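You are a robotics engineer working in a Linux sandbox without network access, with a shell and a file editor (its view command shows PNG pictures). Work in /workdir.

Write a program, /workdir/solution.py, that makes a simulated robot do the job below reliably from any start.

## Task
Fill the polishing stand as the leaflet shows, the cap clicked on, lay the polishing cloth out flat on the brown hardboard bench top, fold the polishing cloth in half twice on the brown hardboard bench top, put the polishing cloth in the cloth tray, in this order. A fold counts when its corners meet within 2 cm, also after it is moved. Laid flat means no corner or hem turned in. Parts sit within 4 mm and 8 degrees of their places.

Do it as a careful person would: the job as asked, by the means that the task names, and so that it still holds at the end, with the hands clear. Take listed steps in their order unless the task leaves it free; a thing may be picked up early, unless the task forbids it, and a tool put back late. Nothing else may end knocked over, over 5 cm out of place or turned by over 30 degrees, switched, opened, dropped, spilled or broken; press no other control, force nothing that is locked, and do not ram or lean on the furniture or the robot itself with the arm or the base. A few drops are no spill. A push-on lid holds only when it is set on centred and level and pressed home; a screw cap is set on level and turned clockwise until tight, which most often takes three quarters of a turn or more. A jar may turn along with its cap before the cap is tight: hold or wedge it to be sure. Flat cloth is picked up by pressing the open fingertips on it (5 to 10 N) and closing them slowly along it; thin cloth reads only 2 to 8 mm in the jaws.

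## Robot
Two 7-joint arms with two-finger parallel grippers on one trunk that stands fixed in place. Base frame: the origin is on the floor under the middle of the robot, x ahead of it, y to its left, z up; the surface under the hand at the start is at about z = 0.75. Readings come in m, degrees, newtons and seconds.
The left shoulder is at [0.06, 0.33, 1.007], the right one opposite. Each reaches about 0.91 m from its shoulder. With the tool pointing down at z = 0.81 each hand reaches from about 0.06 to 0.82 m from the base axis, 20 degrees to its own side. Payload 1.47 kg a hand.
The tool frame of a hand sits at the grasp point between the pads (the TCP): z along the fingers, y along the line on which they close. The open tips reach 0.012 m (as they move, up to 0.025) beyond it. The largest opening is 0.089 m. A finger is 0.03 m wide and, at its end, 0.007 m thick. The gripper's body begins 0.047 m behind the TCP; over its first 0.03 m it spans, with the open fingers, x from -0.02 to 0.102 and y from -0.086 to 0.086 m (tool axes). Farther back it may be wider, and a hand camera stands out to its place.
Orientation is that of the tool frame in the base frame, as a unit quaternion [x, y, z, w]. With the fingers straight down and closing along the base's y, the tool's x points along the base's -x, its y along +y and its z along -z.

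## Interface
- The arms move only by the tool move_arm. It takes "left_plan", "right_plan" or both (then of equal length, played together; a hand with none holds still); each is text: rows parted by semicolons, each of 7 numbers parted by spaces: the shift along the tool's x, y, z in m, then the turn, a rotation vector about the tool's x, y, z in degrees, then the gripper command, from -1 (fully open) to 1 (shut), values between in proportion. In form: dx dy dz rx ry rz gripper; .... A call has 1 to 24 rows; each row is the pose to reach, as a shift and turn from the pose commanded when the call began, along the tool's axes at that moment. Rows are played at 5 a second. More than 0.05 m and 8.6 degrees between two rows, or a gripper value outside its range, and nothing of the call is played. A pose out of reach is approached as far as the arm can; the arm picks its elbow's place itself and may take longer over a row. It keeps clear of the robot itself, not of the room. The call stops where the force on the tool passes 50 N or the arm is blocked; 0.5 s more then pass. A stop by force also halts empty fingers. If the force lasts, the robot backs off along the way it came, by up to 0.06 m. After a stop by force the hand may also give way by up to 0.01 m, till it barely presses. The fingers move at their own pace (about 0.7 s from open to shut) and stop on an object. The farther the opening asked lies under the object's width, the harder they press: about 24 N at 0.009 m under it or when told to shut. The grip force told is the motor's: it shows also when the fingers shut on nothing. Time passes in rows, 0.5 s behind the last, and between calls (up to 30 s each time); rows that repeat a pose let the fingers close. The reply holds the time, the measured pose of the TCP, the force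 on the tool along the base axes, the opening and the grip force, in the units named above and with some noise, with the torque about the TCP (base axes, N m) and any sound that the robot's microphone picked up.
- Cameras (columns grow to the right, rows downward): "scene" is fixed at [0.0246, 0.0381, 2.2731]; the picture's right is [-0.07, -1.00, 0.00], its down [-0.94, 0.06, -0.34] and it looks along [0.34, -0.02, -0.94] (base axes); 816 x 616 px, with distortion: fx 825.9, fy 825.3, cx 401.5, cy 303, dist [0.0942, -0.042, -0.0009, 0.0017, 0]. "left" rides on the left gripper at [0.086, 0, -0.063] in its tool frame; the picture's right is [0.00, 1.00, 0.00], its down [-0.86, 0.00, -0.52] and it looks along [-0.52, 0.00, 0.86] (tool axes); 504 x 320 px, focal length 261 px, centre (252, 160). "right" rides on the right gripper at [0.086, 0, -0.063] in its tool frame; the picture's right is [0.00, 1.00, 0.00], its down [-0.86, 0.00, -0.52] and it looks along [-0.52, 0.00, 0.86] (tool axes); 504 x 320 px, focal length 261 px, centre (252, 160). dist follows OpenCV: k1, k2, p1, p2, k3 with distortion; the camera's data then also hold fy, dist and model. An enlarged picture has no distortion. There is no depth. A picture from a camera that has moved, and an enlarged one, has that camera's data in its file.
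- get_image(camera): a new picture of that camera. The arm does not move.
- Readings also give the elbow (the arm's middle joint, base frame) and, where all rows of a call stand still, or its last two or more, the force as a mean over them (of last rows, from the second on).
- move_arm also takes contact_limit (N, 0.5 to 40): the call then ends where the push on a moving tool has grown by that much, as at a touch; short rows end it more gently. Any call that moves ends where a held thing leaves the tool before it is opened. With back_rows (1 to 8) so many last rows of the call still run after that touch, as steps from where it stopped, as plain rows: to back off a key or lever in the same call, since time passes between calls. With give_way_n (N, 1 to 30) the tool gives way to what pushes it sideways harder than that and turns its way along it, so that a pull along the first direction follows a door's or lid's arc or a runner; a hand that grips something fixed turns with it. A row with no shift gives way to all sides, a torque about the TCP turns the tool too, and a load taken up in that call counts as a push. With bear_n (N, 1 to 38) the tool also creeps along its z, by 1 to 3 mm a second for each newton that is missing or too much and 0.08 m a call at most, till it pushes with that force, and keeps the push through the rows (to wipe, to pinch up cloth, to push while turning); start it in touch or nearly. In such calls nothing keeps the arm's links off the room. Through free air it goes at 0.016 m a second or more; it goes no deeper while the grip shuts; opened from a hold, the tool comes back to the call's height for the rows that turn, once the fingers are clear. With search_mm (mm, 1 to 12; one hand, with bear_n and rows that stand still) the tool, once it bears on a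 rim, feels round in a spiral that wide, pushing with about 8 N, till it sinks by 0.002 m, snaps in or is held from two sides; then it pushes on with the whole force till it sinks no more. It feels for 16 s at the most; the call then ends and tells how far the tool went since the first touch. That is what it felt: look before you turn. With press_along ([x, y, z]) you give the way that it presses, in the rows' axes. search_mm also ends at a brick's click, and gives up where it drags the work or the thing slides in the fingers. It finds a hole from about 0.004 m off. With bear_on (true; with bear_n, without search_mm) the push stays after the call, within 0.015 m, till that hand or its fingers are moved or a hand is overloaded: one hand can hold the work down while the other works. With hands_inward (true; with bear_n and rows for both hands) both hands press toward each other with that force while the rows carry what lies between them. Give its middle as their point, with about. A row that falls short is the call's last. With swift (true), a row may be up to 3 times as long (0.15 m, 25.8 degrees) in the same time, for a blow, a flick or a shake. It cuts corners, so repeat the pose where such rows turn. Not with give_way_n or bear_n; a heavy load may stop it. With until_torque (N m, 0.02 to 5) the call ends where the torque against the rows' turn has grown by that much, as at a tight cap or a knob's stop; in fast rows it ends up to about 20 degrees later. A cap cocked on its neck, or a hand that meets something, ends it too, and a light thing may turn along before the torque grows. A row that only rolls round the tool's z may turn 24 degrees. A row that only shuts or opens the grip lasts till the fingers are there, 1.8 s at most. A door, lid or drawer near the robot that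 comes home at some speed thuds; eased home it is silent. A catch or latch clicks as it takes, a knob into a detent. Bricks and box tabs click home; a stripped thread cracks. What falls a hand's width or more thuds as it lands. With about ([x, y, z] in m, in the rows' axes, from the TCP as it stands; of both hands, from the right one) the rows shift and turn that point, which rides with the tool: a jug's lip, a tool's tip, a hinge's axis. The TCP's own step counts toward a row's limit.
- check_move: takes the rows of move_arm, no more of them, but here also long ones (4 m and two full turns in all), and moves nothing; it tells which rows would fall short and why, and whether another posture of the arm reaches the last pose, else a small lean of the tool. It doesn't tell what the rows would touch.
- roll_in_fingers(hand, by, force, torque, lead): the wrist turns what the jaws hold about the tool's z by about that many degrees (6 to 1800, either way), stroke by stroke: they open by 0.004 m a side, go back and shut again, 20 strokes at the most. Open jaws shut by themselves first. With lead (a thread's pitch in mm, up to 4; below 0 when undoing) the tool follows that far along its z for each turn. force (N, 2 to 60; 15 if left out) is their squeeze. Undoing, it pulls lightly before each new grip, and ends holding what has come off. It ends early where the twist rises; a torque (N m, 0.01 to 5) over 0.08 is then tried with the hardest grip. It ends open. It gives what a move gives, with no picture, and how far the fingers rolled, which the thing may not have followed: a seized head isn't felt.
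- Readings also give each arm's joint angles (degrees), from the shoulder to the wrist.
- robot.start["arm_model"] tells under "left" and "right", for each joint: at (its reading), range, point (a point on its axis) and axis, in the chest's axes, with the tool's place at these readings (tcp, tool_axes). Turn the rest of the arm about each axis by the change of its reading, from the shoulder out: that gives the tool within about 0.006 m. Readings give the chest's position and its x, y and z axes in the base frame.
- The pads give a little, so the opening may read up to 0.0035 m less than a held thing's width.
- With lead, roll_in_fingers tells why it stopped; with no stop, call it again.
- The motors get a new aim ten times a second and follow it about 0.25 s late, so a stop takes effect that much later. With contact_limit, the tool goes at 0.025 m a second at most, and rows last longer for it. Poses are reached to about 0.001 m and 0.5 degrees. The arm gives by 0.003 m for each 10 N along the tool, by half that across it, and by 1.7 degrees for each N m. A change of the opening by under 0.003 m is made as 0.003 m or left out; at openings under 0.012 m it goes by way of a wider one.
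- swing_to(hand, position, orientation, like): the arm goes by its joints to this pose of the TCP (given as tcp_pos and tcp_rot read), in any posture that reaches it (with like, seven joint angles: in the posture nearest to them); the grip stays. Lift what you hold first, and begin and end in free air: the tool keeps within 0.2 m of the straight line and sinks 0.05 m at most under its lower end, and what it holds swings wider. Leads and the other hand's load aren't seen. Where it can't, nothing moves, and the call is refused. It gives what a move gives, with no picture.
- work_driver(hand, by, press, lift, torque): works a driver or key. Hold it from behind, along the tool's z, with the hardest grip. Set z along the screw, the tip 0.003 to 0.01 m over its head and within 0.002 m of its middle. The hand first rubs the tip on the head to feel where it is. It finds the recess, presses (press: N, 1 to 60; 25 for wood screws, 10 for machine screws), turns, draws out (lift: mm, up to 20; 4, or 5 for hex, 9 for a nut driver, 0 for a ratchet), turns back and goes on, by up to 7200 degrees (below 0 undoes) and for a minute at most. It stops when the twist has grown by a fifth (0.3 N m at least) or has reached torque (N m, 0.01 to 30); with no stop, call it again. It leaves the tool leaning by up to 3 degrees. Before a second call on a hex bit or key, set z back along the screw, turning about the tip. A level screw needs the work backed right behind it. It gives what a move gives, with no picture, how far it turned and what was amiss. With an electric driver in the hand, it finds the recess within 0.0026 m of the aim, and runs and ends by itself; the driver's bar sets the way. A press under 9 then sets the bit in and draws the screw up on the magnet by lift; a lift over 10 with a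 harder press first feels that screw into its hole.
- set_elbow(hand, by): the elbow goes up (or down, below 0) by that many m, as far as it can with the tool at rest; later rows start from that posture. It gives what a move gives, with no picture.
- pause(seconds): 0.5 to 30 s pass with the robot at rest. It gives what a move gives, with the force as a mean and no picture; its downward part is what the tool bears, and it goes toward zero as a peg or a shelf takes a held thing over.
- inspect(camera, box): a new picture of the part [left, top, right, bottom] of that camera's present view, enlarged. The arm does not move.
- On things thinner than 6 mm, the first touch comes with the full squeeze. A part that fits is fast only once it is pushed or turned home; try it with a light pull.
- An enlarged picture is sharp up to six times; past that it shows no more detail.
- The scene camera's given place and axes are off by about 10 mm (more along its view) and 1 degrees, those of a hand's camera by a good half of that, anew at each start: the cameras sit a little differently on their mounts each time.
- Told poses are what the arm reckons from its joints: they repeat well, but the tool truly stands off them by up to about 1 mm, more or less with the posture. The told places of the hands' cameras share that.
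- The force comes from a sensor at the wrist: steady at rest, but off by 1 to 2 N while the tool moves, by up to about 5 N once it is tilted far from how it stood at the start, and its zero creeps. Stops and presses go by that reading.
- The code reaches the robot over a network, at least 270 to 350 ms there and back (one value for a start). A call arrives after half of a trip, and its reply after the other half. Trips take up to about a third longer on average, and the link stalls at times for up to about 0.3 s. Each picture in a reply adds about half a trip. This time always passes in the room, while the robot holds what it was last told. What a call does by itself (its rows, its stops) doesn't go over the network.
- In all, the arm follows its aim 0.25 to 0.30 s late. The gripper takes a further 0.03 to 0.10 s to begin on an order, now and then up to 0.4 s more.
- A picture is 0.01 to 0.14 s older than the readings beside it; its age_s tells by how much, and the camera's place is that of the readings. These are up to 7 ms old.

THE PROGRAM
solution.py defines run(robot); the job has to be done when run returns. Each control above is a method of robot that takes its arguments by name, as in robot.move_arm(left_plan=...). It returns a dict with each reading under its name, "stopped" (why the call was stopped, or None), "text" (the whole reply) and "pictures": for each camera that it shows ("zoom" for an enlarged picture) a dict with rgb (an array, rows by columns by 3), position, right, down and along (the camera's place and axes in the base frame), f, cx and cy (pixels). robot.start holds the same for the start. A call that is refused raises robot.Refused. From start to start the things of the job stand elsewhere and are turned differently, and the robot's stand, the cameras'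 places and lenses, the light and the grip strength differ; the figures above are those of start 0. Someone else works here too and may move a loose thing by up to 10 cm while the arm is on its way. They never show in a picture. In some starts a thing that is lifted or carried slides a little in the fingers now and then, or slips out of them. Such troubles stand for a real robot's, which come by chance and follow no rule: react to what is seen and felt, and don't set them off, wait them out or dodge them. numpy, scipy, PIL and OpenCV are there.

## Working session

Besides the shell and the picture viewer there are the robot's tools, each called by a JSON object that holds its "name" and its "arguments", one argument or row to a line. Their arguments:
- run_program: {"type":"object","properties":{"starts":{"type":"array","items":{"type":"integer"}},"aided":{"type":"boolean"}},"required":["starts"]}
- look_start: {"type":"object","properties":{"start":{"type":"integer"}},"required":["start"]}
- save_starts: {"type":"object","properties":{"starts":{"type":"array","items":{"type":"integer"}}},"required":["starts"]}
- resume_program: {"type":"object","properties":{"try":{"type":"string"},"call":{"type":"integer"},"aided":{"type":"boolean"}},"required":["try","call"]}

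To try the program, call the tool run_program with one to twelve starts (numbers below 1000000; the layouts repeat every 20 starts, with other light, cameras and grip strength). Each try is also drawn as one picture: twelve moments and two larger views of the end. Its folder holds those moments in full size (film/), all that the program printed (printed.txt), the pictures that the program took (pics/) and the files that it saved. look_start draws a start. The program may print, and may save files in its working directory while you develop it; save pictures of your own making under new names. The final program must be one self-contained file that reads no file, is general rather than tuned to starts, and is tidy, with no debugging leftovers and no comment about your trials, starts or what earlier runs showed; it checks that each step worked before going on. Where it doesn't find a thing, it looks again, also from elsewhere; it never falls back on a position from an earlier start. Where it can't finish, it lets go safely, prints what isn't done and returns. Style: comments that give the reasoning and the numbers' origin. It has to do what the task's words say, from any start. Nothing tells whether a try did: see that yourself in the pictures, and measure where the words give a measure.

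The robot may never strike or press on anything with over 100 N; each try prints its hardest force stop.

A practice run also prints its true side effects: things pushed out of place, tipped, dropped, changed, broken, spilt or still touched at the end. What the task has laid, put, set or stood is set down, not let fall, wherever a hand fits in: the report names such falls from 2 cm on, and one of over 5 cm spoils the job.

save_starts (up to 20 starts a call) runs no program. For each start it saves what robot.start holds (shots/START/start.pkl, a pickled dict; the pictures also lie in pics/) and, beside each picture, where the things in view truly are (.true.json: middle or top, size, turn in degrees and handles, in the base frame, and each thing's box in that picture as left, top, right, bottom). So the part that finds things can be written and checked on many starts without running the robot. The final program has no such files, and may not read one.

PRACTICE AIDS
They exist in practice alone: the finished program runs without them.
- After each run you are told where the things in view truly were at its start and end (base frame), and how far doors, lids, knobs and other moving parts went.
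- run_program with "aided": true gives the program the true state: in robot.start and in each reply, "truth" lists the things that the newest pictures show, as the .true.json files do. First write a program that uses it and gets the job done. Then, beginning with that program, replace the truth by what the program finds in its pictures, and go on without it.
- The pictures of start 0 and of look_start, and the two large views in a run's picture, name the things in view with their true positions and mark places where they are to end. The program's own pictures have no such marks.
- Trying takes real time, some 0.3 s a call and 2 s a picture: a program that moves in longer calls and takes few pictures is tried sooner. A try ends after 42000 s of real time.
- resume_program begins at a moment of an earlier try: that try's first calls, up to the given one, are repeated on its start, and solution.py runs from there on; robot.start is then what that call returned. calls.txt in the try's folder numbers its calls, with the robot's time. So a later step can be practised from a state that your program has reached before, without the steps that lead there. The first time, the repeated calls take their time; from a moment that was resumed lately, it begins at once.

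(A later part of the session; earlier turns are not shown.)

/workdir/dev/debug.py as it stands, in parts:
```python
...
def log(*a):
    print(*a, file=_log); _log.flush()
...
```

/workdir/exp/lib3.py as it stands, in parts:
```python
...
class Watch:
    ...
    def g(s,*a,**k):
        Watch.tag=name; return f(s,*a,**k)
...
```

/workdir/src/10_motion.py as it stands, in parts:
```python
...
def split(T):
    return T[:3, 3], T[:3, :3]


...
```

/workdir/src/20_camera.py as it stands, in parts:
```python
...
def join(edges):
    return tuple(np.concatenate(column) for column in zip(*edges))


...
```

```bash
cd /workdir; cat > dev/felt.py <<'E'
import sys,glob,re
rows=[]
for f in sorted(glob.glob('/workdir/runs/%s_start*/log.txt'%sys.argv[1])):
    felt=[]
    for l in open(f):
        if l.startswith('  GAPS') and '(' in l: g=l
        if l.startswith('   felt'): felt.append([float(x) for x in re.findall(r'-?[\d.]+',l)])
        if l.startswith('  EVEN') and len(felt)>=3:
            a,b,c=felt[-3:]; felt=[]
            rows.append((max(b[0],c[0])-a[0],'%s %-6s %s G%3s p%d ref %.2f %.2f | 2N %5.2f %5.2f | 5N %5.2f %5.2f | F %.1f %.1f %.1f %s'%(f.split('start')[1][:3],g.split()[1],g.split()[2],l.split()[-1],a[4],a[0],a[2],b[0]-a[0],c[0]-a[0],b[2]-a[2],c[2]-a[2],a[1],b[1],c[1],g[g.index('('):].strip() if int(l.split()[-1])>19 or max(b[0],c[0])-a[0]>0.4 else '')))
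for r in sorted(rows): print(r[1])
E
python3 dev/felt.py 104
```

```text
153 stow   #35 G 14 p0 ref 8.80 4.00 | 2N -0.80 -1.32 | 5N  1.40  0.98 | F 1.9 1.9 1.9 
156 carry  #64 G 10 p0 ref 7.02 3.72 | 2N -1.08 -0.61 | 5N  1.52  0.89 | F 1.0 1.6 1.7 
157 ruck   #60 G 72 p0 ref 4.81 4.41 | 2N -0.25 -1.06 | 5N -0.50 -0.96 | F 2.4 2.2 2.6 (-16 -10 1) (-85 -17 1) (-17 3 12) (-16 -2 1)
168 carry  #44 G 12 p18 ref 3.81 3.44 | 2N -0.10 -0.76 | 5N -0.03 -0.59 | F 1.3 2.2 2.5 
153 stow   #13 G 19 p0 ref 9.25 4.15 | 2N -1.00 -0.10 | 5N  1.36  0.66 | F 1.8 1.6 1.9 
153 ruck   #37 G 27 p0 ref 8.08 3.80 | 2N  0.17  0.19 | 5N  1.65  1.27 | F 1.6 1.6 1.7 (-8 2 12) (-7 -2 5) (-18 3 23) (-34 1 8)
154 carry  #20 G 14 p0 ref 4.05 3.15 | 2N  0.45  0.12 | 5N  0.85  0.62 | F 1.4 2.4 2.4 (-23 -2 1) (-11 -5 7) (-10 1 5) (-19 -5 3)
153 stow   #49 G 14 p0 ref 7.71 4.02 | 2N -0.86  0.53 | 5N  1.36  0.59 | F 1.5 1.7 1.6 (-11 -1 19) (-8 0 7) (-12 3 7) (-9 0 5)
161 ruck   #19 G 14 p0 ref 4.56 4.16 | 2N  0.89  0.83 | 5N  0.79  0.63 | F 2.3 2.4 2.1 (-10 -3 4) (-11 -1 1) (-20 6 9) (-15 5 4)
164 carry  #15 G  8 p0 ref 3.73 2.76 | 2N  0.95  0.82 | 5N  1.02  0.69 | F 1.9 1.8 1.6 (-14 -5 4) (-18 -6 0) (-17 -5 2) (-13 -2 3)
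154 ruck   #24 G 16 p0 ref 3.83 3.33 | 2N  0.96  0.73 | 5N  1.04  0.74 | F 2.1 2.5 2.4 (-11 1 5) (-17 -11 9) (-11 3 7) (-9 -0 6)
156 ruck   #24 G 17 p0 ref 4.22 3.80 | 2N  0.99  0.60 | 5N  1.00  0.50 | F 2.0 2.5 2.0 (-14 -2 21) (-16 -7 5) (-17 -4 6) (-20 -1 17)
169 carry  #11 G 18 p0 ref 4.75 4.45 | 2N  0.99  0.47 | 5N  0.89  0.47 | F 2.6 2.7 2.4 (-16 9 3) (-11 1 6) (-11 -0 16) (-16 9 1)
164 ruck   #57 G 30 p0 ref 3.47 3.27 | 2N  1.00  0.66 | 5N  0.69  0.61 | F 2.3 2.2 2.2 (-26 -4 30) (-9 -5 6) (-6 -0 8) (-20 -0 8)
153 ruck   #51 G 27 p0 ref 6.75 3.93 | 2N  0.30  1.00 | 5N  1.32  0.78 | F 1.3 1.5 1.5 (-24 -0 26) (-20 -3 9) (-14 2 7) (-8 0 5)
156 stow   #22 G 12 p0 ref 4.22 3.77 | 2N  1.00  0.70 | 5N  1.10  0.74 | F 2.3 2.6 2.4 (-11 -2 15) (-14 -8 5) (-16 -4 6) (-10 -1 13)
169 stow   #37 G 10 p0 ref 4.48 4.08 | 2N  1.00  1.00 | 5N  0.86  0.96 | F 1.7 2.3 1.6 (-8 4 9) (-6 -0 5) (-9 -0 14) (-7 -1 9)
154 carry  #5 G 10 p0 ref 4.27 3.47 | 2N  1.01  0.91 | 5N  1.01  1.01 | F 1.5 2.1 1.8 (-7 -3 3) (-9 3 3) (-15 2 6) (-9 -2 1)
156 carry  #20 G 17 p3 ref 4.08 3.41 | 2N  1.02  0.72 | 5N  0.73  0.72 | F 1.9 1.4 1.8 (-11 -0 13) (-20 -9 1) (-20 -7 2) (-12 -4 12)
164 carry  #53 G 16 p0 ref 3.54 3.04 | 2N  1.02  0.83 | 5N  1.12  0.54 | F 2.7 2.1 2.3 (-15 -1 14) (-15 6 0) (-11 6 2) (-10 1 1)
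161 ruck   #23 G 15 p0 ref 4.84 3.92 | 2N  1.02  1.00 | 5N  1.42  1.42 | F 1.4 2.2 2.4 (-9 -5 9) (-5 1 5) (-18 3 12) (-13 1 10)
161 carry  #35 G 12 p0 ref 4.99 4.59 | 2N  1.07  0.58 | 5N  0.47  0.28 | F 2.4 1.7 1.1 (-15 4 2) (-17 6 1) (-16 -5 6) (-10 0 4)
155 ruck   #55 G 16 p0 ref 4.48 3.78 | 2N  1.10  0.49 | 5N  1.00  0.53 | F 1.6 1.8 2.2 (-12 3 3) (-11 -1 9) (-18 4 17) (-17 4 1)
157 stow   #21 G 18 p0 ref 3.94 3.64 | 2N  1.08  1.10 | 5N  0.87  0.90 | F 2.5 2.5 2.5 (-6 -1 6) (-5 1 5) (-17 7 17) (-12 4 8)
164 stow   #40 G 11 p0 ref 3.26 2.94 | 2N  1.09  1.11 | 5N  1.11  1.19 | F 2.2 2.3 2.1 (-14 -4 14) (-8 -2 4) (-9 0 5) (-9 -3 11)
154 stow   #22 G 14 p0 ref 3.66 3.28 | 2N  1.22  0.82 | 5N  1.07  0.68 | F 2.1 2.6 2.5 (-11 1 5) (-12 -10 11) (-7 3 8) (-13 -1 7)
161 stow   #37 G  8 p0 ref 4.92 4.34 | 2N  1.22  0.99 | 5N  1.30  1.07 | F 1.4 2.5 2.4 (-10 4 6) (-9 6 5) (-8 2 12) (-6 0 10)
166 stow   #29 G 14 p0 ref 4.48 4.08 | 2N  1.20  1.22 | 5N  1.20  1.14 | F 2.2 2.6 2.2 (-10 3 18) (-6 0 18) (-5 -2 6) (-6 -1 5)
154 carry  #37 G 29 p0 ref 4.13 3.73 | 2N  1.23  0.70 | 5N  1.03  0.37 | F 2.6 1.9 2.0 (-17 -6 3) (-21 -7 1) (-11 3 13) (-38 -2 4)
156 stow   #66 G 13 p0 ref 3.84 3.54 | 2N  1.23  1.24 | 5N  1.18  1.06 | F 2.3 2.4 2.2 (-7 1 7) (-6 -2 6) (-16 -6 11) (-8 -1 9)
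155 carry  #7 G  9 p0 ref 4.16 3.86 | 2N  1.25  1.00 | 5N  0.65  0.80 | F 2.7 2.2 2.4 (-11 -4 7) (-13 -1 1) (-10 1 3) (-5 -2 5)
153 ruck   #11 G 16 p0 ref 3.14 2.44 | 2N  1.26  0.74 | 5N  1.41  1.00 | F 2.2 2.1 2.5 (-9 6 1) (-20 -1 1) (-20 -3 9) (-8 0 1)
164 stow   #55 G 14 p0 ref 3.30 3.17 | 2N  1.27  1.08 | 5N  0.91  0.66 | F 2.8 2.1 2.4 (-11 -4 18) (-8 -4 5) (-6 0 6) (-6 -1 7)
169 stow   #13 G 13 p0 ref 4.40 4.10 | 2N  1.28  0.88 | 5N  1.06  0.66 | F 1.9 2.0 2.5 (-9 3 7) (-9 -4 7) (-9 -1 17) (-7 4 5)
156 stow   #39 G  7 p0 ref 4.02 3.65 | 2N  1.29  0.99 | 5N  1.16  0.82 | F 1.9 2.0 2.2 (-11 3 7) (-9 1 5) (-10 -4 10) (-5 -1 7)
158 carry  #52 G 23 p0 ref 6.07 3.37 | 2N  1.30  0.58 | 5N  0.90  0.66 | F 0.8 1.1 0.8 (-9 -4 9) (-4 -4 1) (-6 0 0) (-21 13 0)
168 carry  #33 G 13 p0 ref 4.68 4.28 | 2N  1.30  0.30 | 5N  0.80  0.41 | F 1.4 1.8 2.5 (-11 -4 3) (-15 -2 1) (-12 -2 8) (-4 -2 8)
154 stow   #7 G 12 p0 ref 3.64 3.17 | 2N  1.31  1.30 | 5N  1.11  1.27 | F 2.2 2.1 2.1 (-5 -4 7) (-7 -0 8) (-12 4 10) (-4 -3 5)
157 carry  #19 G 17 p0 ref 4.35 3.65 | 2N  1.33  0.70 | 5N  0.73  0.89 | F 1.3 1.9 2.2 (-8 -3 3) (-12 -2 1) (-17 5 15) (-12 1 4)
168 ruck   #37 G 11 p0 ref 4.06 3.54 | 2N  1.33  1.05 | 5N  1.54  1.07 | F 1.6 2.2 2.3 (-8 -1 7) (-8 1 5) (-10 6 13) (-3 1 14)
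154 ruck   #9 G 12 p0 ref 3.65 3.08 | 2N  1.30  1.36 | 5N  1.48  1.13 | F 2.1 2.4 2.1 (-5 -5 6) (-7 -0 8) (-12 4 10) (-4 -4 5)
155 stow   #57 G 17 p0 ref 3.83 3.53 | 2N  1.38  1.10 | 5N  1.21  1.04 | F 2.3 1.9 2.2 (-10 2 6) (-8 -2 13) (-13 0 21) (-11 5 5)
166 ruck   #31 G 13 p0 ref 4.48 4.25 | 2N  1.14  1.39 | 5N  1.07  1.13 | F 2.3 2.7 2.4 (-10 3 17) (-5 -0 16) (-5 -1 6) (-5 -0 5)
159 ruck   #49 G 32 p0 ref 4.11 3.81 | 2N  1.40  0.86 | 5N  1.26  0.82 | F 2.3 2.4 2.1 (-21 -4 17) (-7 -0 10) (-6 2 11) (-37 -3 8)
159 ruck   #36 G 29 p0 ref 3.93 3.53 | 2N  1.40  1.27 | 5N  1.37  1.17 | F 2.0 1.8 1.8 (-16 3 10) (-16 -1 10) (-22 -3 30) (-8 2 5)
153 carry  #47 G 14 p0 ref 3.21 3.01 | 2N  1.40  0.80 | 5N  1.17  0.60 | F 2.9 1.8 2.3 (-12 2 15) (-8 4 2) (-12 3 3) (-14 2 1)
161 stow   #21 G 15 p0 ref 4.52 4.17 | 2N  1.37  1.42 | 5N  1.32  1.10 | F 2.5 2.1 2.3 (-9 -4 10) (-5 2 5) (-18 2 13) (-14 1 11)
168 stow   #35 G 11 p0 ref 3.81 3.37 | 2N  1.43  1.33 | 5N  1.67  1.50 | F 2.2 2.9 1.6 (-7 -2 7) (-8 1 5) (-9 5 13) (-2 1 14)
159 stow   #47 G 14 p0 ref 3.81 3.55 | 2N  1.44  1.44 | 5N  1.15  0.79 | F 2.6 2.4 2.0 (-15 -6 15) (-7 1 8) (-7 3 9) (-12 -1 10)
153 carry  #33 G 15 p0 ref 3.01 2.72 | 2N  1.41  1.44 | 5N  1.20  0.89 | F 2.3 2.0 1.5 (-14 3 2) (-13 0 1) (-10 8 13) (-9 -2 1)
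155 ruck   #59 G 21 p0 ref 3.91 3.67 | 2N  1.45  0.95 | 5N  1.22  0.82 | F 2.8 2.0 2.1 (-11 1 9) (-22 -2 19) (-15 1 25) (-11 4 5)
156 ruck   #41 G 22 p0 ref 3.91 3.61 | 2N  1.49  0.90 | 5N  1.29  0.70 | F 2.4 2.0 2.2 (-37 1 7) (-18 1 5) (-17 -4 16) (-17 -1 5)
169 ruck   #39 G 13 p0 ref 4.17 3.89 | 2N  1.49  0.97 | 5N  1.32  0.82 | F 2.4 1.7 2.6 (-7 5 8) (-6 -1 5) (-17 -2 12) (-5 -0 9)
159 carry  #32 G 13 p0 ref 3.54 3.30 | 2N  1.50  1.26 | 5N  1.25  1.07 | F 2.7 1.9 1.7 (-7 4 3) (-6 -3 1) (-10 -3 9) (-12 8 1)
169 carry  #35 G 12 p0 ref 4.39 4.19 | 2N  1.50  0.99 | 5N  1.15  0.79 | F 2.2 1.9 1.9 (-5 2 2) (-9 1 1) (-10 -1 12) (-7 -2 3)
169 ruck   #15 G 14 p0 ref 4.28 4.01 | 2N  1.50  1.00 | 5N  1.20  0.85 | F 2.5 2.4 2.1 (-10 3 7) (-9 -3 7) (-10 -0 18) (-7 5 5)
164 stow   #17 G  7 p0 ref 3.22 2.94 | 2N  1.52  1.21 | 5N  1.43  1.16 | F 2.6 2.4 2.6 (-7 -4 11) (-7 -2 4) (-10 -5 5) (-6 -1 7)
168 stow   #46 G 12 p0 ref 3.94 3.78 | 2N  1.52  1.42 | 5N  1.23  1.03 | F 2.0 2.3 2.2 (-8 2 7) (-5 1 15) (-5 1 17) (-3 2 5)
164 ruck   #19 G 14 p0 ref 3.27 3.03 | 2N  1.56  1.23 | 5N  1.27  1.11 | F 2.4 2.3 2.6 (-17 -3 13) (-7 -2 4) (-8 -5 5) (-6 -1 5)
166 carry  #27 G 17 p0 ref 4.02 3.72 | 2N  1.56  1.26 | 5N  1.36  0.96 | F 2.4 2.6 2.1 (-12 2 16) (-7 -1 16) (-9 -3 3) (-13 -6 1)
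164 ruck   #38 G 13 p0 ref 3.27 2.80 | 2N  1.60  0.94 | 5N  1.07  0.81 | F 2.2 1.9 2.3 (-19 -3 11) (-13 1 0) (-12 3 2) (-13 -2 11)
168 ruck   #48 G  9 p0 ref 3.98 3.68 | 2N  1.60  1.33 | 5N  1.23  1.06 | F 2.6 1.8 1.7 (-8 1 7) (-8 2 10) (-7 -0 13) (-3 1 5)
157 ruck   #23 G 19 p0 ref 3.75 3.51 | 2N  1.62  1.40 | 5N  1.28  1.10 | F 2.7 2.1 1.7 (-5 -1 6) (-5 1 5) (-17 8 17) (-11 4 8)
155 stow   #9 G  8 p0 ref 3.56 3.26 | 2N  1.64  1.62 | 5N  1.54  1.43 | F 2.4 2.6 2.3 (-8 1 12) (-5 1 5) (-8 2 7) (-5 1 10)
157 stow   #62 G 15 p0 ref 4.29 3.55 | 2N  1.66  1.36 | 5N  1.64  1.24 | F 1.3 1.9 2.0 (-9 -6 7) (-9 -5 5) (-13 5 15) (-9 2 7)
159 stow   #34 G 12 p0 ref 3.55 3.53 | 2N  1.68  1.60 | 5N  1.16  1.07 | F 2.3 2.4 2.0 (-7 6 8) (-8 -1 8) (-12 -3 13) (-5 3 5)
159 carry  #12 G 14 p0 ref 3.73 3.41 | 2N  1.71  0.94 | 5N  1.56  0.99 | F 2.6 2.5 2.7 (-6 4 9) (-12 -6 13) (-15 1 1) (-10 -1 7)
156 carry  #37 G  8 p0 ref 4.11 3.61 | 2N  1.73  1.17 | 5N  1.03  0.97 | F 2.1 1.8 1.8 (-13 2 3) (-11 -0 1) (-11 -1 6) (-6 -2 2)
164 ruck   #42 G 29 p0 ref 3.12 3.09 | 2N  1.52  1.74 | 5N  1.04  1.24 | F 2.2 1.8 1.5 (-21 -3 32) (-13 -2 4) (-12 0 6) (-34 -2 7)
155 ruck   #11 G  8 p0 ref 3.70 3.37 | 2N  1.77  1.57 | 5N  1.64  1.42 | F 2.9 2.2 2.3 (-9 0 12) (-6 1 5) (-8 3 7) (-5 1 10)
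159 carry  #45 G 16 p0 ref 3.54 3.23 | 2N  1.81  1.39 | 5N  1.61  1.07 | F 2.1 2.0 2.2 (-10 -3 16) (-10 1 3) (-7 6 3) (-7 2 4)
161 ruck   #39 G  7 p0 ref 4.49 4.19 | 2N  1.83  1.63 | 5N  1.23  0.93 | F 2.6 2.4 2.0 (-10 2 6) (-9 5 5) (-8 1 11) (-7 -0 9)
154 ruck   #62 G 45 p0 ref 3.80 3.47 | 2N  2.00  1.00 | 5N  1.40  0.81 | F 2.2 1.7 2.2 (-19 -5 11) (-52 15 1) (-11 6 5) (-11 -3 9)
153 ruck   #15 G 18 p0 ref 6.88 4.28 | 2N  1.80  2.36 | 5N  1.10  0.56 | F 1.9 1.7 2.0 (-9 4 10) (-7 -3 5) (-21 -6 15) (-10 -2 10)
```

```bash
cd /workdir; cat > dev/tab2.py <<'E'
"""per cycle: true corners in the flat, draped and carried state, in layer order"""
import sys,re,glob,numpy as np
from scipy.spatial.distance import pdist
for run in sys.argv[1:]:
  for f in sorted(glob.glob('/workdir/runs/%s_start*/log.txt'%run)):
    S=[]; n=0; w=0
    for l in open(f):
        if l.startswith('LOOK'): tag=l.split()[1]; n+=1
        elif l.startswith('FLAT t'): skew=float(l.split()[3]); sense=-1 if skew>0 else 1; k0=len(S)
        elif l.startswith('   pinch w'): w=l.split()[2]
        elif l.startswith('   carrying'): w2=l.split()[2]
        elif l.startswith('  TRUE'):
            S.append((tag,np.array(eval(l[l.index('at [[')+3:])),n))
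            if tag!='carry': continue
            k=max(i for i,s in enumerate(S) if s[0]=='drape')
            F,D,C=S[k-1][1],S[k][1],S[-1][1]
            o=np.argsort(F[:,0]); near,far=o[:2],o[2:]
            near=near[np.argsort(F[near,1]*sense)]; far=far[np.argsort(F[far,1]*sense)]
            order=[far[0],near[0],near[1],far[1]]   # top to bottom at the end
            c=C[order].copy(); c[:,1]*=sense; c[:,:2]-=c[2,:2]; d=D[order].copy(); d[:,1]*=sense
            fmt=lambda a:' '.join('%3d'%x for x in a)
            rucks=0
            while S[k-1-rucks][0]=='ruck': rucks+=1
            print(f.split('start')[1][:3],'%2d'%n,'G%3.0f'%pdist(C).max(),'sk%3.0f'%abs(skew),'w%s/%s'%(w,w2),''.join(map(str,order)),'r%d'%rucks,'z0',fmt(S[k-1-rucks][1][order,2]),'| flat',fmt(F[order,2]),'| dr',fmt(d[0,:2]-d[1,:2]),'/',fmt(d[3,:2]-d[2,:2]),'z',fmt(d[:,2]),'| x',fmt(c[:,0]),'y',fmt(c[:,1]),'z',fmt(c[:,2]))
E
python3 dev/tab2.py 104
```

```text
153 10 G 18 sk 12 w7.8/7.8 2301 r0 z0   4   6   1   9 | flat   4   6   1   9 | dr   6  -9 /   6 -17 z   1   8  21  17 | x   1  -6   0   5 y  -7  -3   0 -17 z  28  17  17  13
153 33 G 15 sk  6 w8.5/7.8 2301 r2 z0   6   8   1  15 | flat   7   7   1   8 | dr   2  -7 /  -2  -3 z   1   9   7   1 | x   0  -7   0  -3 y   6   0   0  -1 z  13   1   2   1
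153 47 G 14 sk  4 w8.5/8.1 0123 r1 z0   7  17   5   1 | flat   7   8   4   1 | dr   3 -10 /   2  -2 z   7  19   8   1 | x  -1  -2   0   1 y  -1   3   0  -2 z  15   2   3   1
154  5 G 10 sk  0 w8.0/8.0 2103 r1 z0   9   1   1   1 | flat   2   1   1   1 | dr   5  -6 /   3  -2 z   1   3   3   1 | x   2  -3   0   1 y  -9  -5   0  -2 z   6   3   3   1
154 20 G 14 sk  1 w6.5/6.5 1230 r0 z0   7   6   1   1 | flat   7   6   1   1 | dr   2  -2 /   4   1 z   1   2   2   1 | x  -6  -3   0   5 y   6  11   0   0 z   7   5   3   1
154 37 G 29 sk  9 w8.0/7.7 2301 r2 z0   2  20   3   9 | flat   3   9   3   9 | dr  -3 -10 /   2  -4 z   2  16   5   1 | x   2  18   0   2 y  10 -12   0  -4 z  13   4   3   1
154 60 G 51 sk  9 w8.0/8.0 0321 r0 z0   1   1   5   5 | flat   1   1   5   5 | dr   4  -5 /  36  -7 z   1   2   4   1 | x  -1  -6   0  38 y -10  -5   0 -21 z  21  21   2   1
155  7 G  9 sk  7 w7.2/6.8 0321 r0 z0   1   1   1   1 | flat   1   1   1   1 | dr   5  -3 /   1  -4 z   1   2   4   2 | x  -3  -5   0   1 y  -4   2   0  -3 z   7   5   3   1
155 30 G 25 sk  7 w7.5/7.5 0321 r2 z0   9  14   1   7 | flat   9   9   1   1 | dr   2  -7 /   3  -2 z   1  13   8   7 | x   6  -3   0   1 y  -4  -6   0  -2 z  27   5   5   3
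155 54 G 22 sk 13 w7.2/7.2 2103 r1 z0   9   3   1   4 | flat   9   1   1   5 | dr   1  -5 /   4  -5 z   1   2   6   1 | x   4   1   0   3 y  -1   6   0  -4 z  23   9   3   1
156 20 G 17 sk  9 w8.3/8.0 0321 r2 z0   1   1   1  10 | flat   1   1   1   6 | dr   2  -9 /   0  -3 z   1   2  10   1 | x   2   4   0   1 y -11  -7   0   1 z  13  12   2   1
156 37 G  8 sk  1 w8.3/8.3 2301 r0 z0   1   3   1   1 | flat   1   3   1   1 | dr   6  -5 /  -2   0 z   2   3   6   1 | x  -4  -8   0  -3 y  -1   2   0   0 z   6   2   3   1
156 64 G 10 sk  1 w8.0/8.0 2301 r1 z0   1   6   1   1 | flat   1   6   1   1 | dr   5  -2 /   1  -3 z   6   7   5   3 | x   0  -3   0   0 y  -7   2   0  -4 z   7   4   2   1
157 19 G 17 sk  4 w8.5/7.5 2301 r1 z0  11  12   1   7 | flat   7   5   1   7 | dr   3  -7 /   2  -3 z   1   8   3   1 | x   0   0   0   2 y -12  -6   0  -3 z  15   4   3   1
157 33 G 18 sk  2 w7.2/7.2 1230 r0 z0   4   4   1   1 | flat   4   4   1   1 | dr   0  -2 /   2   5 z   1   6   2   1 | x  -5   0   0   2 y  -3   7   0   3 z  16   6   2   1
157 59 G 73 sk  9 w8.1/8.1 2301 r0 z0   5  12   1  16 | flat   5  12   1  16 | dr  -4  -6 /  52 -44 z   1  21   1   1 | x  -6  -6   0  56 y -11  -6   0 -44 z  20   1   1   1
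158 32 G 33 sk 11 w8.4/8.4 0123 r0 z0   1   1   8  11 | flat   1   1   8  11 | dr -10 -28 /   1  -1 z   8   3  10   1 | x   4  10   0   0 y -16 -26   0  -1 z  28  20  11   1
158 52 G 23 sk  7 w8.7/8.4 0123 r0 z0   3  17   2   1 | flat   3  17   2   1 | dr  -3  -7 /  21  -5 z   1  20   1   1 | x   1   4   0 -19 y   5   1   0   5 z  10   2   1   1
159 12 G 14 sk  2 w7.3/6.7 1032 r1 z0   7   1  17   6 | flat   7   1   7   6 | dr   3   1 /   5   0 z   1   2   9   1 | x  -2   1   0   5 y  -5   7   0  -2 z  13   9   7   1
159 32 G 13 sk  9 w8.4/8.4 2103 r2 z0   1   6   1  13 | flat   1   6   1  10 | dr   5  -6 /   6  -1 z   1   8   4   1 | x  -3  -6   0   6 y  -7  -4   0  -1 z   9   1   3   1
159 45 G 16 sk 11 w7.6/7.6 0321 r1 z0   1   7   4   1 | flat   1   7   2   1 | dr   1 -10 /   0  -5 z   1   8   7   5 | x  -4  -2   0  -1 y  -8  -3   0  -6 z  16   4   3   3
161 18 G 10 sk  4 w7.1/7.1 2301 r0 z0   1   4   1   1 | flat   1   4   1   1 | dr   4  -5 /  -1  -2 z   1   6   4   1 | x  -1  -6   0  -1 y  -9  -4   0  -2 z   8   4   5   1
161 35 G 12 sk  4 w7.1/6.7 2301 r0 z0   1   1   1   6 | flat   1   1   1   6 | dr   5 -10 /   0  -3 z   1   2   4   1 | x   7  -1   0   0 y   6   7   0  -2 z   6   4   2   1
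164 15 G  8 sk  5 w8.2/8.2 0321 r2 z0   1  24   1  17 | flat   1   5   1   7 | dr   2  -7 /   1  -2 z   2  11   8   1 | x  -2  -5   0   2 y   2   1   0   0 z   5   4   3   1
164 36 G 18 sk  2 w8.2/8.2 0321 r1 z0   2   1   9   1 | flat   2   1   2   1 | dr   8  -6 /   1  -2 z   1   1   3   2 | x   3  -3   0   1 y  -7  -2   0  -2 z  18  19   3   1
164 53 G 16 sk  7 w7.4/7.4 0321 r1 z0   4  11  11   1 | flat   5   5   3   1 | dr   0  -4 /   4  -2 z   1   8   9   5 | x  -2  -4   0   3 y  -8  -3   0  -3 z  15   2   3   1
166 27 G 17 sk  1 w7.7/7.3 0123 r1 z0  13   1   1  11 | flat   5   1   1   1 | dr   3  -4 /   5  -2 z   1   1   2   1 | x  -3  -3   0   4 y  -5   1   0  -2 z  16  16   3   1
168 33 G 13 sk  4 w8.4/8.4 2301 r2 z0   1   1   1  16 | flat   1   1   1   1 | dr   8  -6 /   2  -6 z   1   2   5   1 | x  -1  -7   0   1 y  -2   3   0  -5 z   8   8   3   1
168 44 G 12 sk  0 w7.9/7.9 2103 r1 z0   3   1   1   9 | flat   4   1   1   2 | dr   1  -6 /  -1   4 z   1   2   5   1 | x  -3  -5   0  -1 y   6   6   0   5 z  13  12   3   1
169 11 G 18 sk  6 w7.5/7.2 2103 r1 z0   8  10   1   2 | flat   7   2   1   2 | dr  -2  -6 /   2   0 z   1   4   3   1 | x   1   0   0   0 y  10   9   0   0 z  16   6   3   1
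169 35 G 12 sk 10 w8.1/8.1 2301 r0 z0   1   4   1   7 | flat   1   4   1   7 | dr   5 -11 /   3  -5 z   7   8   9   1 | x   1  -2   0   2 y  -6  -4   0  -4 z  12   3   2   1
```

```bash
cd /workdir; cat > dev/tips.py <<'E'
import sys,re,glob,numpy as np
for f in sorted(glob.glob('/workdir/runs/%s_start*/log.txt'%sys.argv[1])):
    out=[]; n=0
    for l in open(f):
        if l.startswith('LOOK'): n+=1
        if l.startswith('  TRUE'): C=np.array(eval(l[l.index('at [[')+3:]))
        if l.startswith('  tips'):
            v=[float(x) for x in re.findall(r'-?\d+\.?',l)]
            for x,y,h in (v[:3],v[3:]):
                q=C[np.argmin(np.hypot(C[:,0]-x,C[:,1]-y))]
                if abs(q[2]+1-h)>4.5 and max(q[2],h)>8: out.append('#%d %s%s T%d e%d'%(n,'far' if x>0 else 'near','L' if y>0 else 'R',q[2],h))
        if 'no way' in l and 'spread' not in l or 'ruck None' in l: out.append('#%d %s'%(n,l.strip()[:14]))
    print(f.split('start')[1][:3],'; '.join(out))
E
python3 dev/tips.py 104; grep -h "^site" runs/104_start*/log.txt | cut -c1-24 | tr '\n' ' '
```

```text
153 #14 ruck None [ 0.
154 #8 ruck None [ 0.; #54 nearL T1 e12
155 #10 ruck None [ 0.; #51 nearR T3 e14
156 #15 nearL T1 e11; #16 nearL T1 e13; #18 no way to fold; #34 no way to drap; #61 nearR T1 e10
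157 #22 ruck None [ 0.; #53 ruck None [0.7; #54 ruck None [0.7; #55 ruck None [0.7; #56 no way to drap
158 #30 farL T11 e7; #44 farR T2 e11; #47 farR T1 e9; #50 no way to fold
159 #42 nearR T4 e11
161 #9 nearR T1 e21; #22 ruck None [ 0.; #38 ruck None [ 0.; #57 nearR T1 e10
164 
166 #20 ruck None [0.7; #21 ruck None [0.7; #22 ruck None [0.7; #30 ruck None [0.5
168 #9 nearR T2 e13; #12 ruck None [0.2; #13 ruck None [0.2; #14 nearR T13 e19; #14 ruck None [0.2; #16 no way to fold; #30 farR T1 e12; #36 ruck None [0.5
169 #8 no way to fold; #9 no way to fold; #14 ruck None [0.5; #32 no way to drap
site [0.4356 0.0727] [-0 site [ 0.4955 -0.0092] [ site [0.4643 0.0455] [0. site [0.4843 0.1864] [0. site [0.5742 0.1066] [-0 site [0.5739 0.0853] [-0 site [0.4545 0.0278] [ 0 site [0.5138 0.0322] [0. site [0.5556 0.0648] [0. site [0.5171 0.2313] [-0 site [0.5259 0.2297] [-0 site [0.4965 0.2045] [0. 
```

```bash
cd /workdir; cat > dev/win.py <<'E'
"""win.py run start first last [width]: log lines between two looks"""
import sys
r,s,a,b=sys.argv[1:5]; n=0; W=int(sys.argv[5]) if len(sys.argv)>5 else 150
for l in open('/workdir/runs/%s_start%s/log.txt'%(r,s)):
    if l.startswith('LOOK'): n+=1; l='#%d '%n+l[5:]
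    if int(a)<=n<=int(b) and not any(k in l for k in('differs','landed','felt','carrying','left the tool','taut','lever')): print(l.rstrip()[:W])
E
python3 dev/win.py 104 158 44 52 170; python3 dev/win.py 104 157 53 59 170
```

```text
#44 brush t=2037 n=844 r=64 area 1.026 sides 312 306 308 307 diag 443 429 box 320 319 wav 10 whole True flat True flaws 0.7 2.3 0.9 2.4
  TRUE open 1.0 top 22 sides 306 304 312 307 diag 443 425 at [[160, 155, 3], [-145, 147, 22], [-156, -156, 1], [156, -152, 2]]
  tips left [159. 154.] 5 [-149.  152.] 20
  tips right [ 154. -151.] 11 [-158. -155.] 7
  ruck left [0.4199 0.2383]
  ruck right [ 0.7226 -0.0651]
#45 ruck t=2092 n=878 r=64 area 1.019 sides 309 308 312 305 diag 443 429 box 319 318 wav 8 whole True flat True flaws 0.9 2.0 1.0 1.2
  TRUE open 1.0 top 16 sides 308 304 306 307 diag 443 423 at [[160, 155, 2], [-148, 147, 16], [-155, -157, 1], [151, -152, 1]]
  tips left [159. 155.] 5 [-153.  149.] 15
  tips right [ 151. -153.] 8 [-157. -156.] 6
  ruck left [0.4139 0.2372]
#46 ruck t=2127 n=904 r=65 area 1.016 sides 310 308 313 304 diag 444 430 box 320 319 wav 10 whole True flat False flaws 0.7 2.0 0.9 1.5
  TRUE open 1.0 top 15 sides 308 302 307 307 diag 443 422 at [[160, 155, 2], [-148, 146, 15], [-156, -156, 1], [151, -152, 1]]
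  gaps [] 0
  pull [-5.  9.] [-1. -4.]
#47 pull t=2144 n=914 r=65 area 1.018 sides 311 308 313 304 diag 444 430 box 320 318 wav 8 whole True flat False flaws 1.3 2.1 0.9 1.1
  TRUE open 1.0 top 17 sides 307 304 307 307 diag 443 422 at [[160, 155, 2], [-147, 147, 17], [-156, -156, 1], [151, -152, 1]]
  tips left [160. 154.] 3 [-153.  149.] 15
  tips right [ 152. -154.] 9 [-159. -155.] 7
  ruck left [0.4139 0.2371]
#48 ruck t=2179 n=940 r=66 area 1.018 sides 308 309 314 304 diag 443 430 box 319 318 wav 10 whole True flat False flaws 0.8 1.9 1.3 1.4
  TRUE open 1.0 top 16 sides 309 302 307 307 diag 443 423 at [[160, 155, 2], [-149, 146, 16], [-156, -156, 1], [151, -152, 1]]
  gaps [] 0
  pull [-4.  9.] [-3. -5.]
#49 pull t=2195 n=950 r=66 area 1.028 sides 309 312 310 315 diag 435 445 box 320 320 wav 7 whole True flat True flaws 1.0 2.1 0.8 1.2
  TRUE open 1.0 top 17 sides 310 308 307 308 diag 444 428 at [[160, 156, 3], [-150, 150, 17], [-154, -158, 2], [153, -152, 1]]
FLAT t=2195 skew 7.0 call 950
  drape to [-0.08  0.  ] [-90.5748  89.4252] [0. 0.]
   pinch l w 2.8 r w 2.5
#50 drape t=2239 n=962 r=68 area 0.510 sides 313 159 304 159 diag 347 347 box 164 320 wav 7 whole True flat False flaws 1.3 1.5 1.0 1.8
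  TRUE open 0.51 top 20 sides 20 309 22 315 diag 315 308 at [[-97, 141, 1], [-94, 134, 20], [-44, -170, 1], [-23, -165, 1]]
  GAPS drape #50 half True quarter False [ 20.  22. 308. 309. 315. 315.] xy 315
  no way to fold
   swivelled left -180 [0. 0.] None [1.3 0.1 5.6]
#51 swivel t=2275 n=974 r=69 area 0.511 sides 308 156 311 161 diag 347 349 box 164 320 wav 9 whole True flat False flaws 1.1 1.4 1.4 1.9
  TRUE open 0.51 top 19 sides 20 305 20 311 diag 313 303 at [[105, -138, 1], [101, -130, 19], [48, 170, 2], [29, 164, 1]]
  GAPS swivel #51 half True quarter False [ 20.  20. 303. 305. 311. 313.] xy 313
  carry [ 0.5235 -0.0718] [0.4647 0.2447] left 11.148991468289488 0
   pinch w 8.7
#52 carry t=2312 n=991 r=70 area 0.264 sides 159 163 157 159 diag 228 223 box 165 165 wav 4 whole True flat False flaws 1.5 1.6 1.4 1.9
  TRUE open 0.27 top 21 sides 9 4 20 22 diag 10 23 at [[64, 86, 10], [67, 90, 2], [63, 91, 1], [44, 86, 1]]
  GAPS carry #52 half False quarter True [ 4.  9. 10. 20. 22. 23.] xy 23 (-9 -4 9) (-4 -4 1) (-6 0 0) (-21 13 0)
  top tip 10
  EVEN False GAP 23
REJECTED stack GAP 23 #52 call 1011
#53 spread t=2599 n=1080 r=86 area 1.017 sides 311 311 307 312 diag 443 435 box 321 318 wav 6 whole True flat True flaws 1.5 0.8 1.4 0.5
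  TRUE open 0.98 top 19 sides 305 310 307 309 diag 443 428 at [[-156, 155, 1], [149, 153, 16], [158, -157, 8], [-149, -154, 12]]
  tips left [-157.  155.] 2 [155. 152.] 16
  tips right [ 159. -155.] 7 [-151. -156.] 11
  ruck None [0.7274 0.2566]
  ruck left [ 0.421  -0.0517]
#54 ruck t=2638 n=1107 r=87 area 1.018 sides 309 311 310 312 diag 444 434 box 321 319 wav 6 whole True flat True flaws 1.3 0.8 1.4 0.8
  TRUE open 1.0 top 19 sides 305 313 308 307 diag 445 427 at [[-157, 156, 1], [148, 155, 16], [158, -158, 6], [-150, -151, 12]]
  tips left [-158.  156.] 2 [154. 154.] 17
  tips right [-152. -153.] 12 [ 159. -156.] 6
  ruck None [0.7259 0.2568]
  ruck left [ 0.4201 -0.0506]
#55 ruck t=2676 n=1134 r=88 area 1.021 sides 311 310 312 310 diag 433 445 box 320 318 wav 6 whole True flat True flaws 1.3 0.7 1.7 0.9
  TRUE open 1.0 top 18 sides 304 312 307 307 diag 444 426 at [[-156, 156, 1], [148, 154, 16], [158, -158, 6], [-149, -151, 11]]
  tips left [-158.  156.] 2 [154. 153.] 15
  tips right [-153. -153.] 13 [ 159. -157.] 6
  ruck None [0.7251 0.255 ]
  ruck left [ 0.4185 -0.0511]
#56 ruck t=2713 n=1160 r=88 area 1.019 sides 310 310 312 308 diag 432 445 box 320 320 wav 8 whole True flat True flaws 1.4 0.7 1.2 1.1
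  TRUE open 1.0 top 19 sides 304 312 306 306 diag 443 425 at [[-156, 156, 1], [148, 154, 16], [157, -158, 6], [-149, -150, 11]]
FLAT t=2713 skew -9.3 call 1160
  no way to drape
   swivelled left 0 [-0.03  0.01] None [-2.7  0.8  5.5]
#57 swivel t=2741 n=1170 r=89 area 1.001 sides 304 311 309 310 diag 441 432 box 316 320 wav 7 whole True flat False flaws 1.2 0.8 1.4 0.3
  TRUE open 0.97 top 18 sides 303 312 308 303 diag 442 425 at [[-155, 153, 1], [148, 153, 16], [158, -159, 5], [-150, -150, 12]]
  drape to [-0.08  0.  ] [-89.3948  90.6052] [0. 0.]
   pinch l w 2.9 r w 2.9
#58 drape t=2780 n=1182 r=90 area 0.518 sides 298 154 314 158 diag 340 347 box 163 321 wav 15 whole True flat False flaws 1.7 0.6 1.1 3.0
  TRUE open 0.52 top 21 sides 68 272 21 305 diag 310 266 at [[-68, 155, 1], [-16, 111, 1], [-72, -155, 1], [-68, -149, 21]]
  GAPS drape #58 half True quarter False [ 21.  68. 266. 272. 305. 310.] xy 310
  carry [ 0.4874 -0.0535] [0.4809 0.2671] left 0.5280552198604909 0
   pinch w 8.1
#59 carry t=2816 n=1199 r=91 area 0.267 sides 153 162 156 165 diag 221 230 box 168 161 wav 4 whole True flat False flaws 1.5 0.9 1.3 1.9
  TRUE open 0.27 top 20 sides 71 73 20 8 diag 23 73 at [[-70, 78, 1], [-14, 34, 1], [-76, 67, 20], [-76, 72, 1]]
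  GAPS carry #59 half False quarter True [ 8. 20. 23. 71. 73. 73.] xy 73 (-12 -8 1) (-83 -15 1) (-15 4 20) (-12 1 1)
  top tip 20
  ruck left [0.3992 0.2756]
```

```bash
cd /workdir; cat > dev/rucks.py <<'E'
import sys,re,glob,numpy as np
R=[]
for f in sorted(glob.glob('/workdir/runs/%s_start*/log.txt'%sys.argv[1])):
    n=0; todo=[]; tips=[]
    for l in open(f):
        if l.startswith('LOOK'): n+=1; tips=[]
        if l.startswith('  TRUE'):
            N=np.array(eval(l[l.index('at [[')+3:]))
            for k,arm,xy,along in todo: R.append((C[k,2],N[k,2],'%s#%d c%d %s %s %2d>%2d a%d'%(f.split('start')[1][:3],n,k,arm[0],'(%.2f %.2f)'%tuple(xy),C[k,2],N[k,2],along)))
            C=N; todo=[]
        if l.startswith('  tips'):
            v=[float(x) for x in re.findall(r'-?\d+\.?',l)]; tips+=[t for t in (v[:3],v[3:])]
        if l.startswith('  ruck') and tips and 'None' not in l:
            xy=np.array([float(x) for x in re.findall(r'-?\d+\.\d*',l)])
            s=[float(x) for x in re.findall(r'-?\d+\.\d*',[q for q in open(f) if q.startswith('site')][0])[:2]]
            t=min(tips,key=lambda t:np.hypot(*(xy-s-np.array(t[:2])/1000))); k=np.argmin(np.hypot(C[:,0]-t[0],C[:,1]-t[1]))
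            todo.append((k,l.split()[1],xy,(C[k,:2]-t[:2])@np.array(t[:2])/np.hypot(*t[:2])))
R.sort(key=lambda r:(r[0],r[1]))
for i in range(0,len(R),3): print('   '.join('%-42s'%r[2] for r in R[i:i+3]))
E
python3 dev/rucks.py 104
```

```text
154#55 c3 l (0.33 0.13)  1> 1 a-1            156#16 c3 l (0.26 0.33)  1> 1 a-5            156#17 c3 l (0.27 0.32)  1> 1 a-5         
156#62 c0 l (0.32 0.01)  1> 1 a-2            161#58 c3 r (0.35 -0.13)  1> 1 a-2           168#31 c2 l (0.68 0.08)  1> 1 a3          
161#10 c2 l (0.35 -0.12)  1> 3 a0            158#45 c3 r (0.72 -0.07)  2> 1 a2            168#10 c1 l (0.37 0.07)  2> 2 a-3         
155#52 c1 l (0.30 -0.10)  3> 1 a0            159#43 c2 r (0.29 -0.13)  4> 2 a-2           168#13 c2 l (0.34 0.39)  4> 3 a-2         
155#27 c1 l (0.63 0.19)  7> 1 a-1            161#9 c1 l (0.36 0.19)  8> 3 a-3             153#31 c3 l (0.28 0.22)  8> 7 a-4         
153#30 c3 l (0.28 0.22)  8> 8 a-4            154#3 c2 r (0.65 -0.16)  9> 2 a-2            164#34 c2 l (0.40 -0.09)  9> 2 a-3        
168#42 c3 l (0.68 0.07)  9> 2 a-2            155#27 c0 r (0.62 -0.11)  9>10 a-4           169#7 c1 l (0.34 0.04) 10> 2 a-4          
156#16 c1 r (0.61 0.06) 10> 6 a-2            155#28 c3 l (0.31 -0.10) 10> 9 a-2           155#28 c0 r (0.62 -0.11) 10> 9 a-4        
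156#14 c3 l (0.26 0.33) 11> 1 a-8            161#58 c1 l (0.67 0.18) 11> 1 a-3            166#25 c3 l (0.67 0.39) 11> 1 a-3         
164#51 c2 l (0.40 -0.10) 11> 3 a-2           164#51 c3 l (0.40 0.22) 11> 5 a-6            153#7 c1 r (0.59 -0.08) 11> 7 a-3         
157#17 c2 r (0.72 -0.05) 11> 7 a-2           159#30 c3 r (0.61 -0.11) 11>10 a-3           157#56 c3 l (0.42 -0.05) 11>11 a-4        
157#17 c3 l (0.41 -0.04) 12> 5 a-4           157#55 c3 l (0.42 -0.05) 12>11 a-2           157#54 c3 l (0.42 -0.05) 12>12 a-2        
161#7 c0 l (0.68 0.18) 13> 4 a-2             166#25 c0 l (0.67 0.07) 13> 5 a-2            161#7 c1 l (0.36 0.19) 13> 8 a-4          
154#35 c3 l (0.34 0.14) 13> 9 a-4            159#29 c3 r (0.61 -0.11) 13>11 a-5           169#32 c1 l (0.68 0.05) 14> 7 a-4         
155#27 c3 l (0.31 -0.10) 14>10 a-4           153#30 c1 r (0.60 -0.09) 15> 8 a-6           168#30 c1 l (0.68 0.39) 16> 1 a-2         
153#7 c3 l (0.28 0.22) 16> 6 a-8             158#46 c1 l (0.41 0.24) 16>15 a-4            169#32 c3 l (0.34 0.33) 17> 4 a-9         
159#10 c3 r (0.30 -0.14) 17> 7 a-6           164#12 c1 l (0.70 0.22) 17> 7 a-4            153#45 c1 l (0.27 0.22) 17> 8 a-9         
158#48 c1 l (0.41 0.24) 17>16 a-5            156#34 c1 r (0.64 -0.02) 18> 1 a-5           164#13 c3 l (0.39 -0.10) 19> 5 a-6        
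154#34 c3 l (0.34 0.14) 20>13 a-9            158#45 c1 l (0.42 0.24) 22>16 a-6            164#12 c3 l (0.39 -0.09) 24>19 a-7        
```

```bash
cd /workdir; for s in 156 168 169; do echo $s; awk '/^LOOK/{n++; t=$2} /^tray/{k=sprintf("%.3f %.3f",substr($0,index($0,"[")+1,8)+0, substr($0,index($0,"]")-7,7)+0); if(k!=p) printf "#%d %s %s; ",n,t,k; p=k}' runs/104_start$s/log.txt; echo; done; python3 dev/win.py 104 159 12 15 200; for s in 158 166; do awk '/^LOOK/{n++; printf "%d:%s %s  ",n,$2,$7}' runs/104_start$s/log.txt; echo; done
```

```text
156
#0  0.393 -0.134; #20 carry 0.393 -0.135; #23 stow 0.393 -0.134; #37 carry 0.390 -0.163; #39 stow 0.391 -0.163; #40 stow 0.390 -0.163; #64 carry 0.391 -0.163; #65 swivel 0.390 -0.163; 
168
#0  0.457 -0.072; #33 carry 0.457 -0.068; #34 swivel 0.456 -0.068; #35 stow 0.457 -0.068; #44 carry 0.459 -0.101; #45 swivel 0.459 -0.100; #46 stow 0.460 -0.106; #47 stow 0.459 -0.100; 
169
#0  0.472 -0.087; #11 carry 0.470 -0.085; #12 swivel 0.471 -0.085; #35 carry 0.476 -0.116; #37 stow 0.477 -0.116; 
#12 carry t=896 n=408 r=24 area 0.265 sides 154 153 164 166 diag 226 223 box 166 165 wav 6 whole True flat False flaws 1.9 1.9 1.3 1.2
  TRUE open 0.27 top 18 sides 13 14 8 7 diag 13 8 at [[-76, -80, 9], [-79, -68, 13], [-72, -71, 1], [-77, -73, 7]]
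  GAPS carry #12 half False quarter True [ 7.  8.  8. 13. 13. 14.] xy 12 (-6 4 9) (-12 -6 13) (-15 1 1) (-10 -1 7)
  top tip 14
  EVEN False GAP 14
SETTLED stack GAP 14 #12 call 428
tray [ 0.4683 -0.3495] 15.229795898059777 0.7815758129189384
   swivelled left -133 [0. 0.] None [-0.4  0.2  6.7]
#13 swivel t=976 n=444 r=27 area 0.267 sides 158 157 166 153 diag 222 226 box 167 163 wav 6 whole True flat False flaws 2.3 1.1 1.0 1.5
  TRUE open 0.27 top 17 sides 11 13 8 7 diag 12 7 at [[-7, 109, 9], [3, 104, 11], [-4, 100, 1], [-2, 106, 6]]
  GAPS swivel #13 half False quarter True [ 7.  7.  8. 11. 12. 13.] xy 11 (-6 1 9) (-12 -9 11) (-15 -1 1) (-9 -4 6)
  stow spin 180 pitch 0 turn -31
   tent w 7.3
tray [ 0.4686 -0.3498] 15.214612910760211 0.745758191922515
#14 stow t=1032 n=463 r=30 area 0.218 sides 156 150 165 116 diag 192 221 box 155 164 wav 7 whole True flat False flaws 1.9 1.1 1.4 1.6
  TRUE open 0.23 top 38 sides 10 12 8 4 diag 11 7 at [[31, 98, 13], [32, 88, 14], [37, 94, 5], [31, 94, 11]]
  GAPS stow #14 half False quarter False [ 4.  7.  8. 10. 11. 12.] xy 10 (-9 7 13) (-17 1 14) (-10 -1 5) (-13 5 11)
  beyond tray -26.1
REJECTED tray GAP 12 #14 call 463
#15 again t=1036 n=466 r=30 area 0.166 sides 89 144 142 124 diag 181 169 box 141 149 wav 9 whole True flat False flaws 1.0 0.8 1.9 2.3
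  TRUE open 0.23 top 38 sides 10 12 8 4 diag 11 7 at [[28, 82, 13], [29, 72, 14], [34, 78, 5], [28, 78, 11]]
  gather right [ 0.4969 -0.2979] -22.159829782251045 0
   pinch r w 5.9
1:heap 0.316  2:spread 0.508  3:spread 0.628  4:spread 0.730  5:spread 0.658  6:spread 0.520  7:spread 0.602  8:spread 0.597  9:spread 0.552  10:spread 0.447  11:spread 0.731  12:gather 0.367  13:spread 0.649  14:spread 0.919  15:spread 1.020  16:brush 1.022  17:spread 1.018  18:brush 1.020  19:spread 0.972  20:spread 0.969  21:spread 0.863  22:spread 1.019  23:brush 1.018  24:spread 0.954  25:brush 0.956  26:spread 0.863  27:spread 1.015  28:spread 0.892  29:spread 1.014  30:spread 1.022  31:drape 0.523  32:carry 0.263  33:ruck 0.262  34:ruck 0.264  35:again 0.263  36:gather 0.262  37:spread 0.422  38:spread 0.545  39:spread 0.733  40:spread 0.936  41:spread 0.995  42:pull 0.988  43:spread 1.022  44:brush 1.026  45:ruck 1.019  46:ruck 1.016  47:pull 1.018  48:ruck 1.018  49:pull 1.028  50:drape 0.510  51:swivel 0.511  52:carry 0.264  53:again 0.263  54:gather 0.376  55:spread 0.482  56:spread 0.604  57:spread 0.609  58:spread 0.657  59:spread 0.745  60:spread 0.530  61:spread 0.460  62:spread 0.562  63:spread 0.382  64:spread 0.735  65:spread 0.776  66:spread 0.584  67:gather 0.278  68:spread 0.449  69:spread 0.830  
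1:heap 0.229  2:spread 0.565  3:spread 0.726  4:spread 0.747  5:spread 0.623  6:spread 0.285  7:spread 0.489  8:spread 0.442  9:spread 0.422  10:spread 0.313  11:gather 0.334  12:spread 0.656  13:spread 0.660  14:spread 0.590  15:spread 0.821  16:spread 0.810  17:spread 1.005  18:spread 1.025  19:spread 1.026  20:brush 1.032  21:ruck 1.033  22:ruck 1.033  23:ruck 1.033  24:spread 1.036  25:ruck 1.022  26:drape 0.517  27:carry 0.265  28:swivel 0.265  29:stow 0.250  30:stow 0.251  31:ruck 0.251  32:again 0.251  33:gather 0.244  34:spread 0.411  35:spread 0.560  36:spread 0.479  37:spread 0.492  38:spread 0.324  39:spread 0.303  40:spread 0.262  41:spread 0.416  42:spread 0.398  43:gather 0.281  44:spread 0.368  45:spread 0.618  46:spread 0.747  47:swivel 0.740  48:spread 0.699  49:spread 0.411  50:spread 0.818  51:spread 0.665  52:spread 0.582  53:spread 0.629  54:spread 0.660  55:spread 0.524  56:spread 0.627  57:spread 0.681  58:gather 0.283  59:spread 0.250  60:gather 0.134  
```

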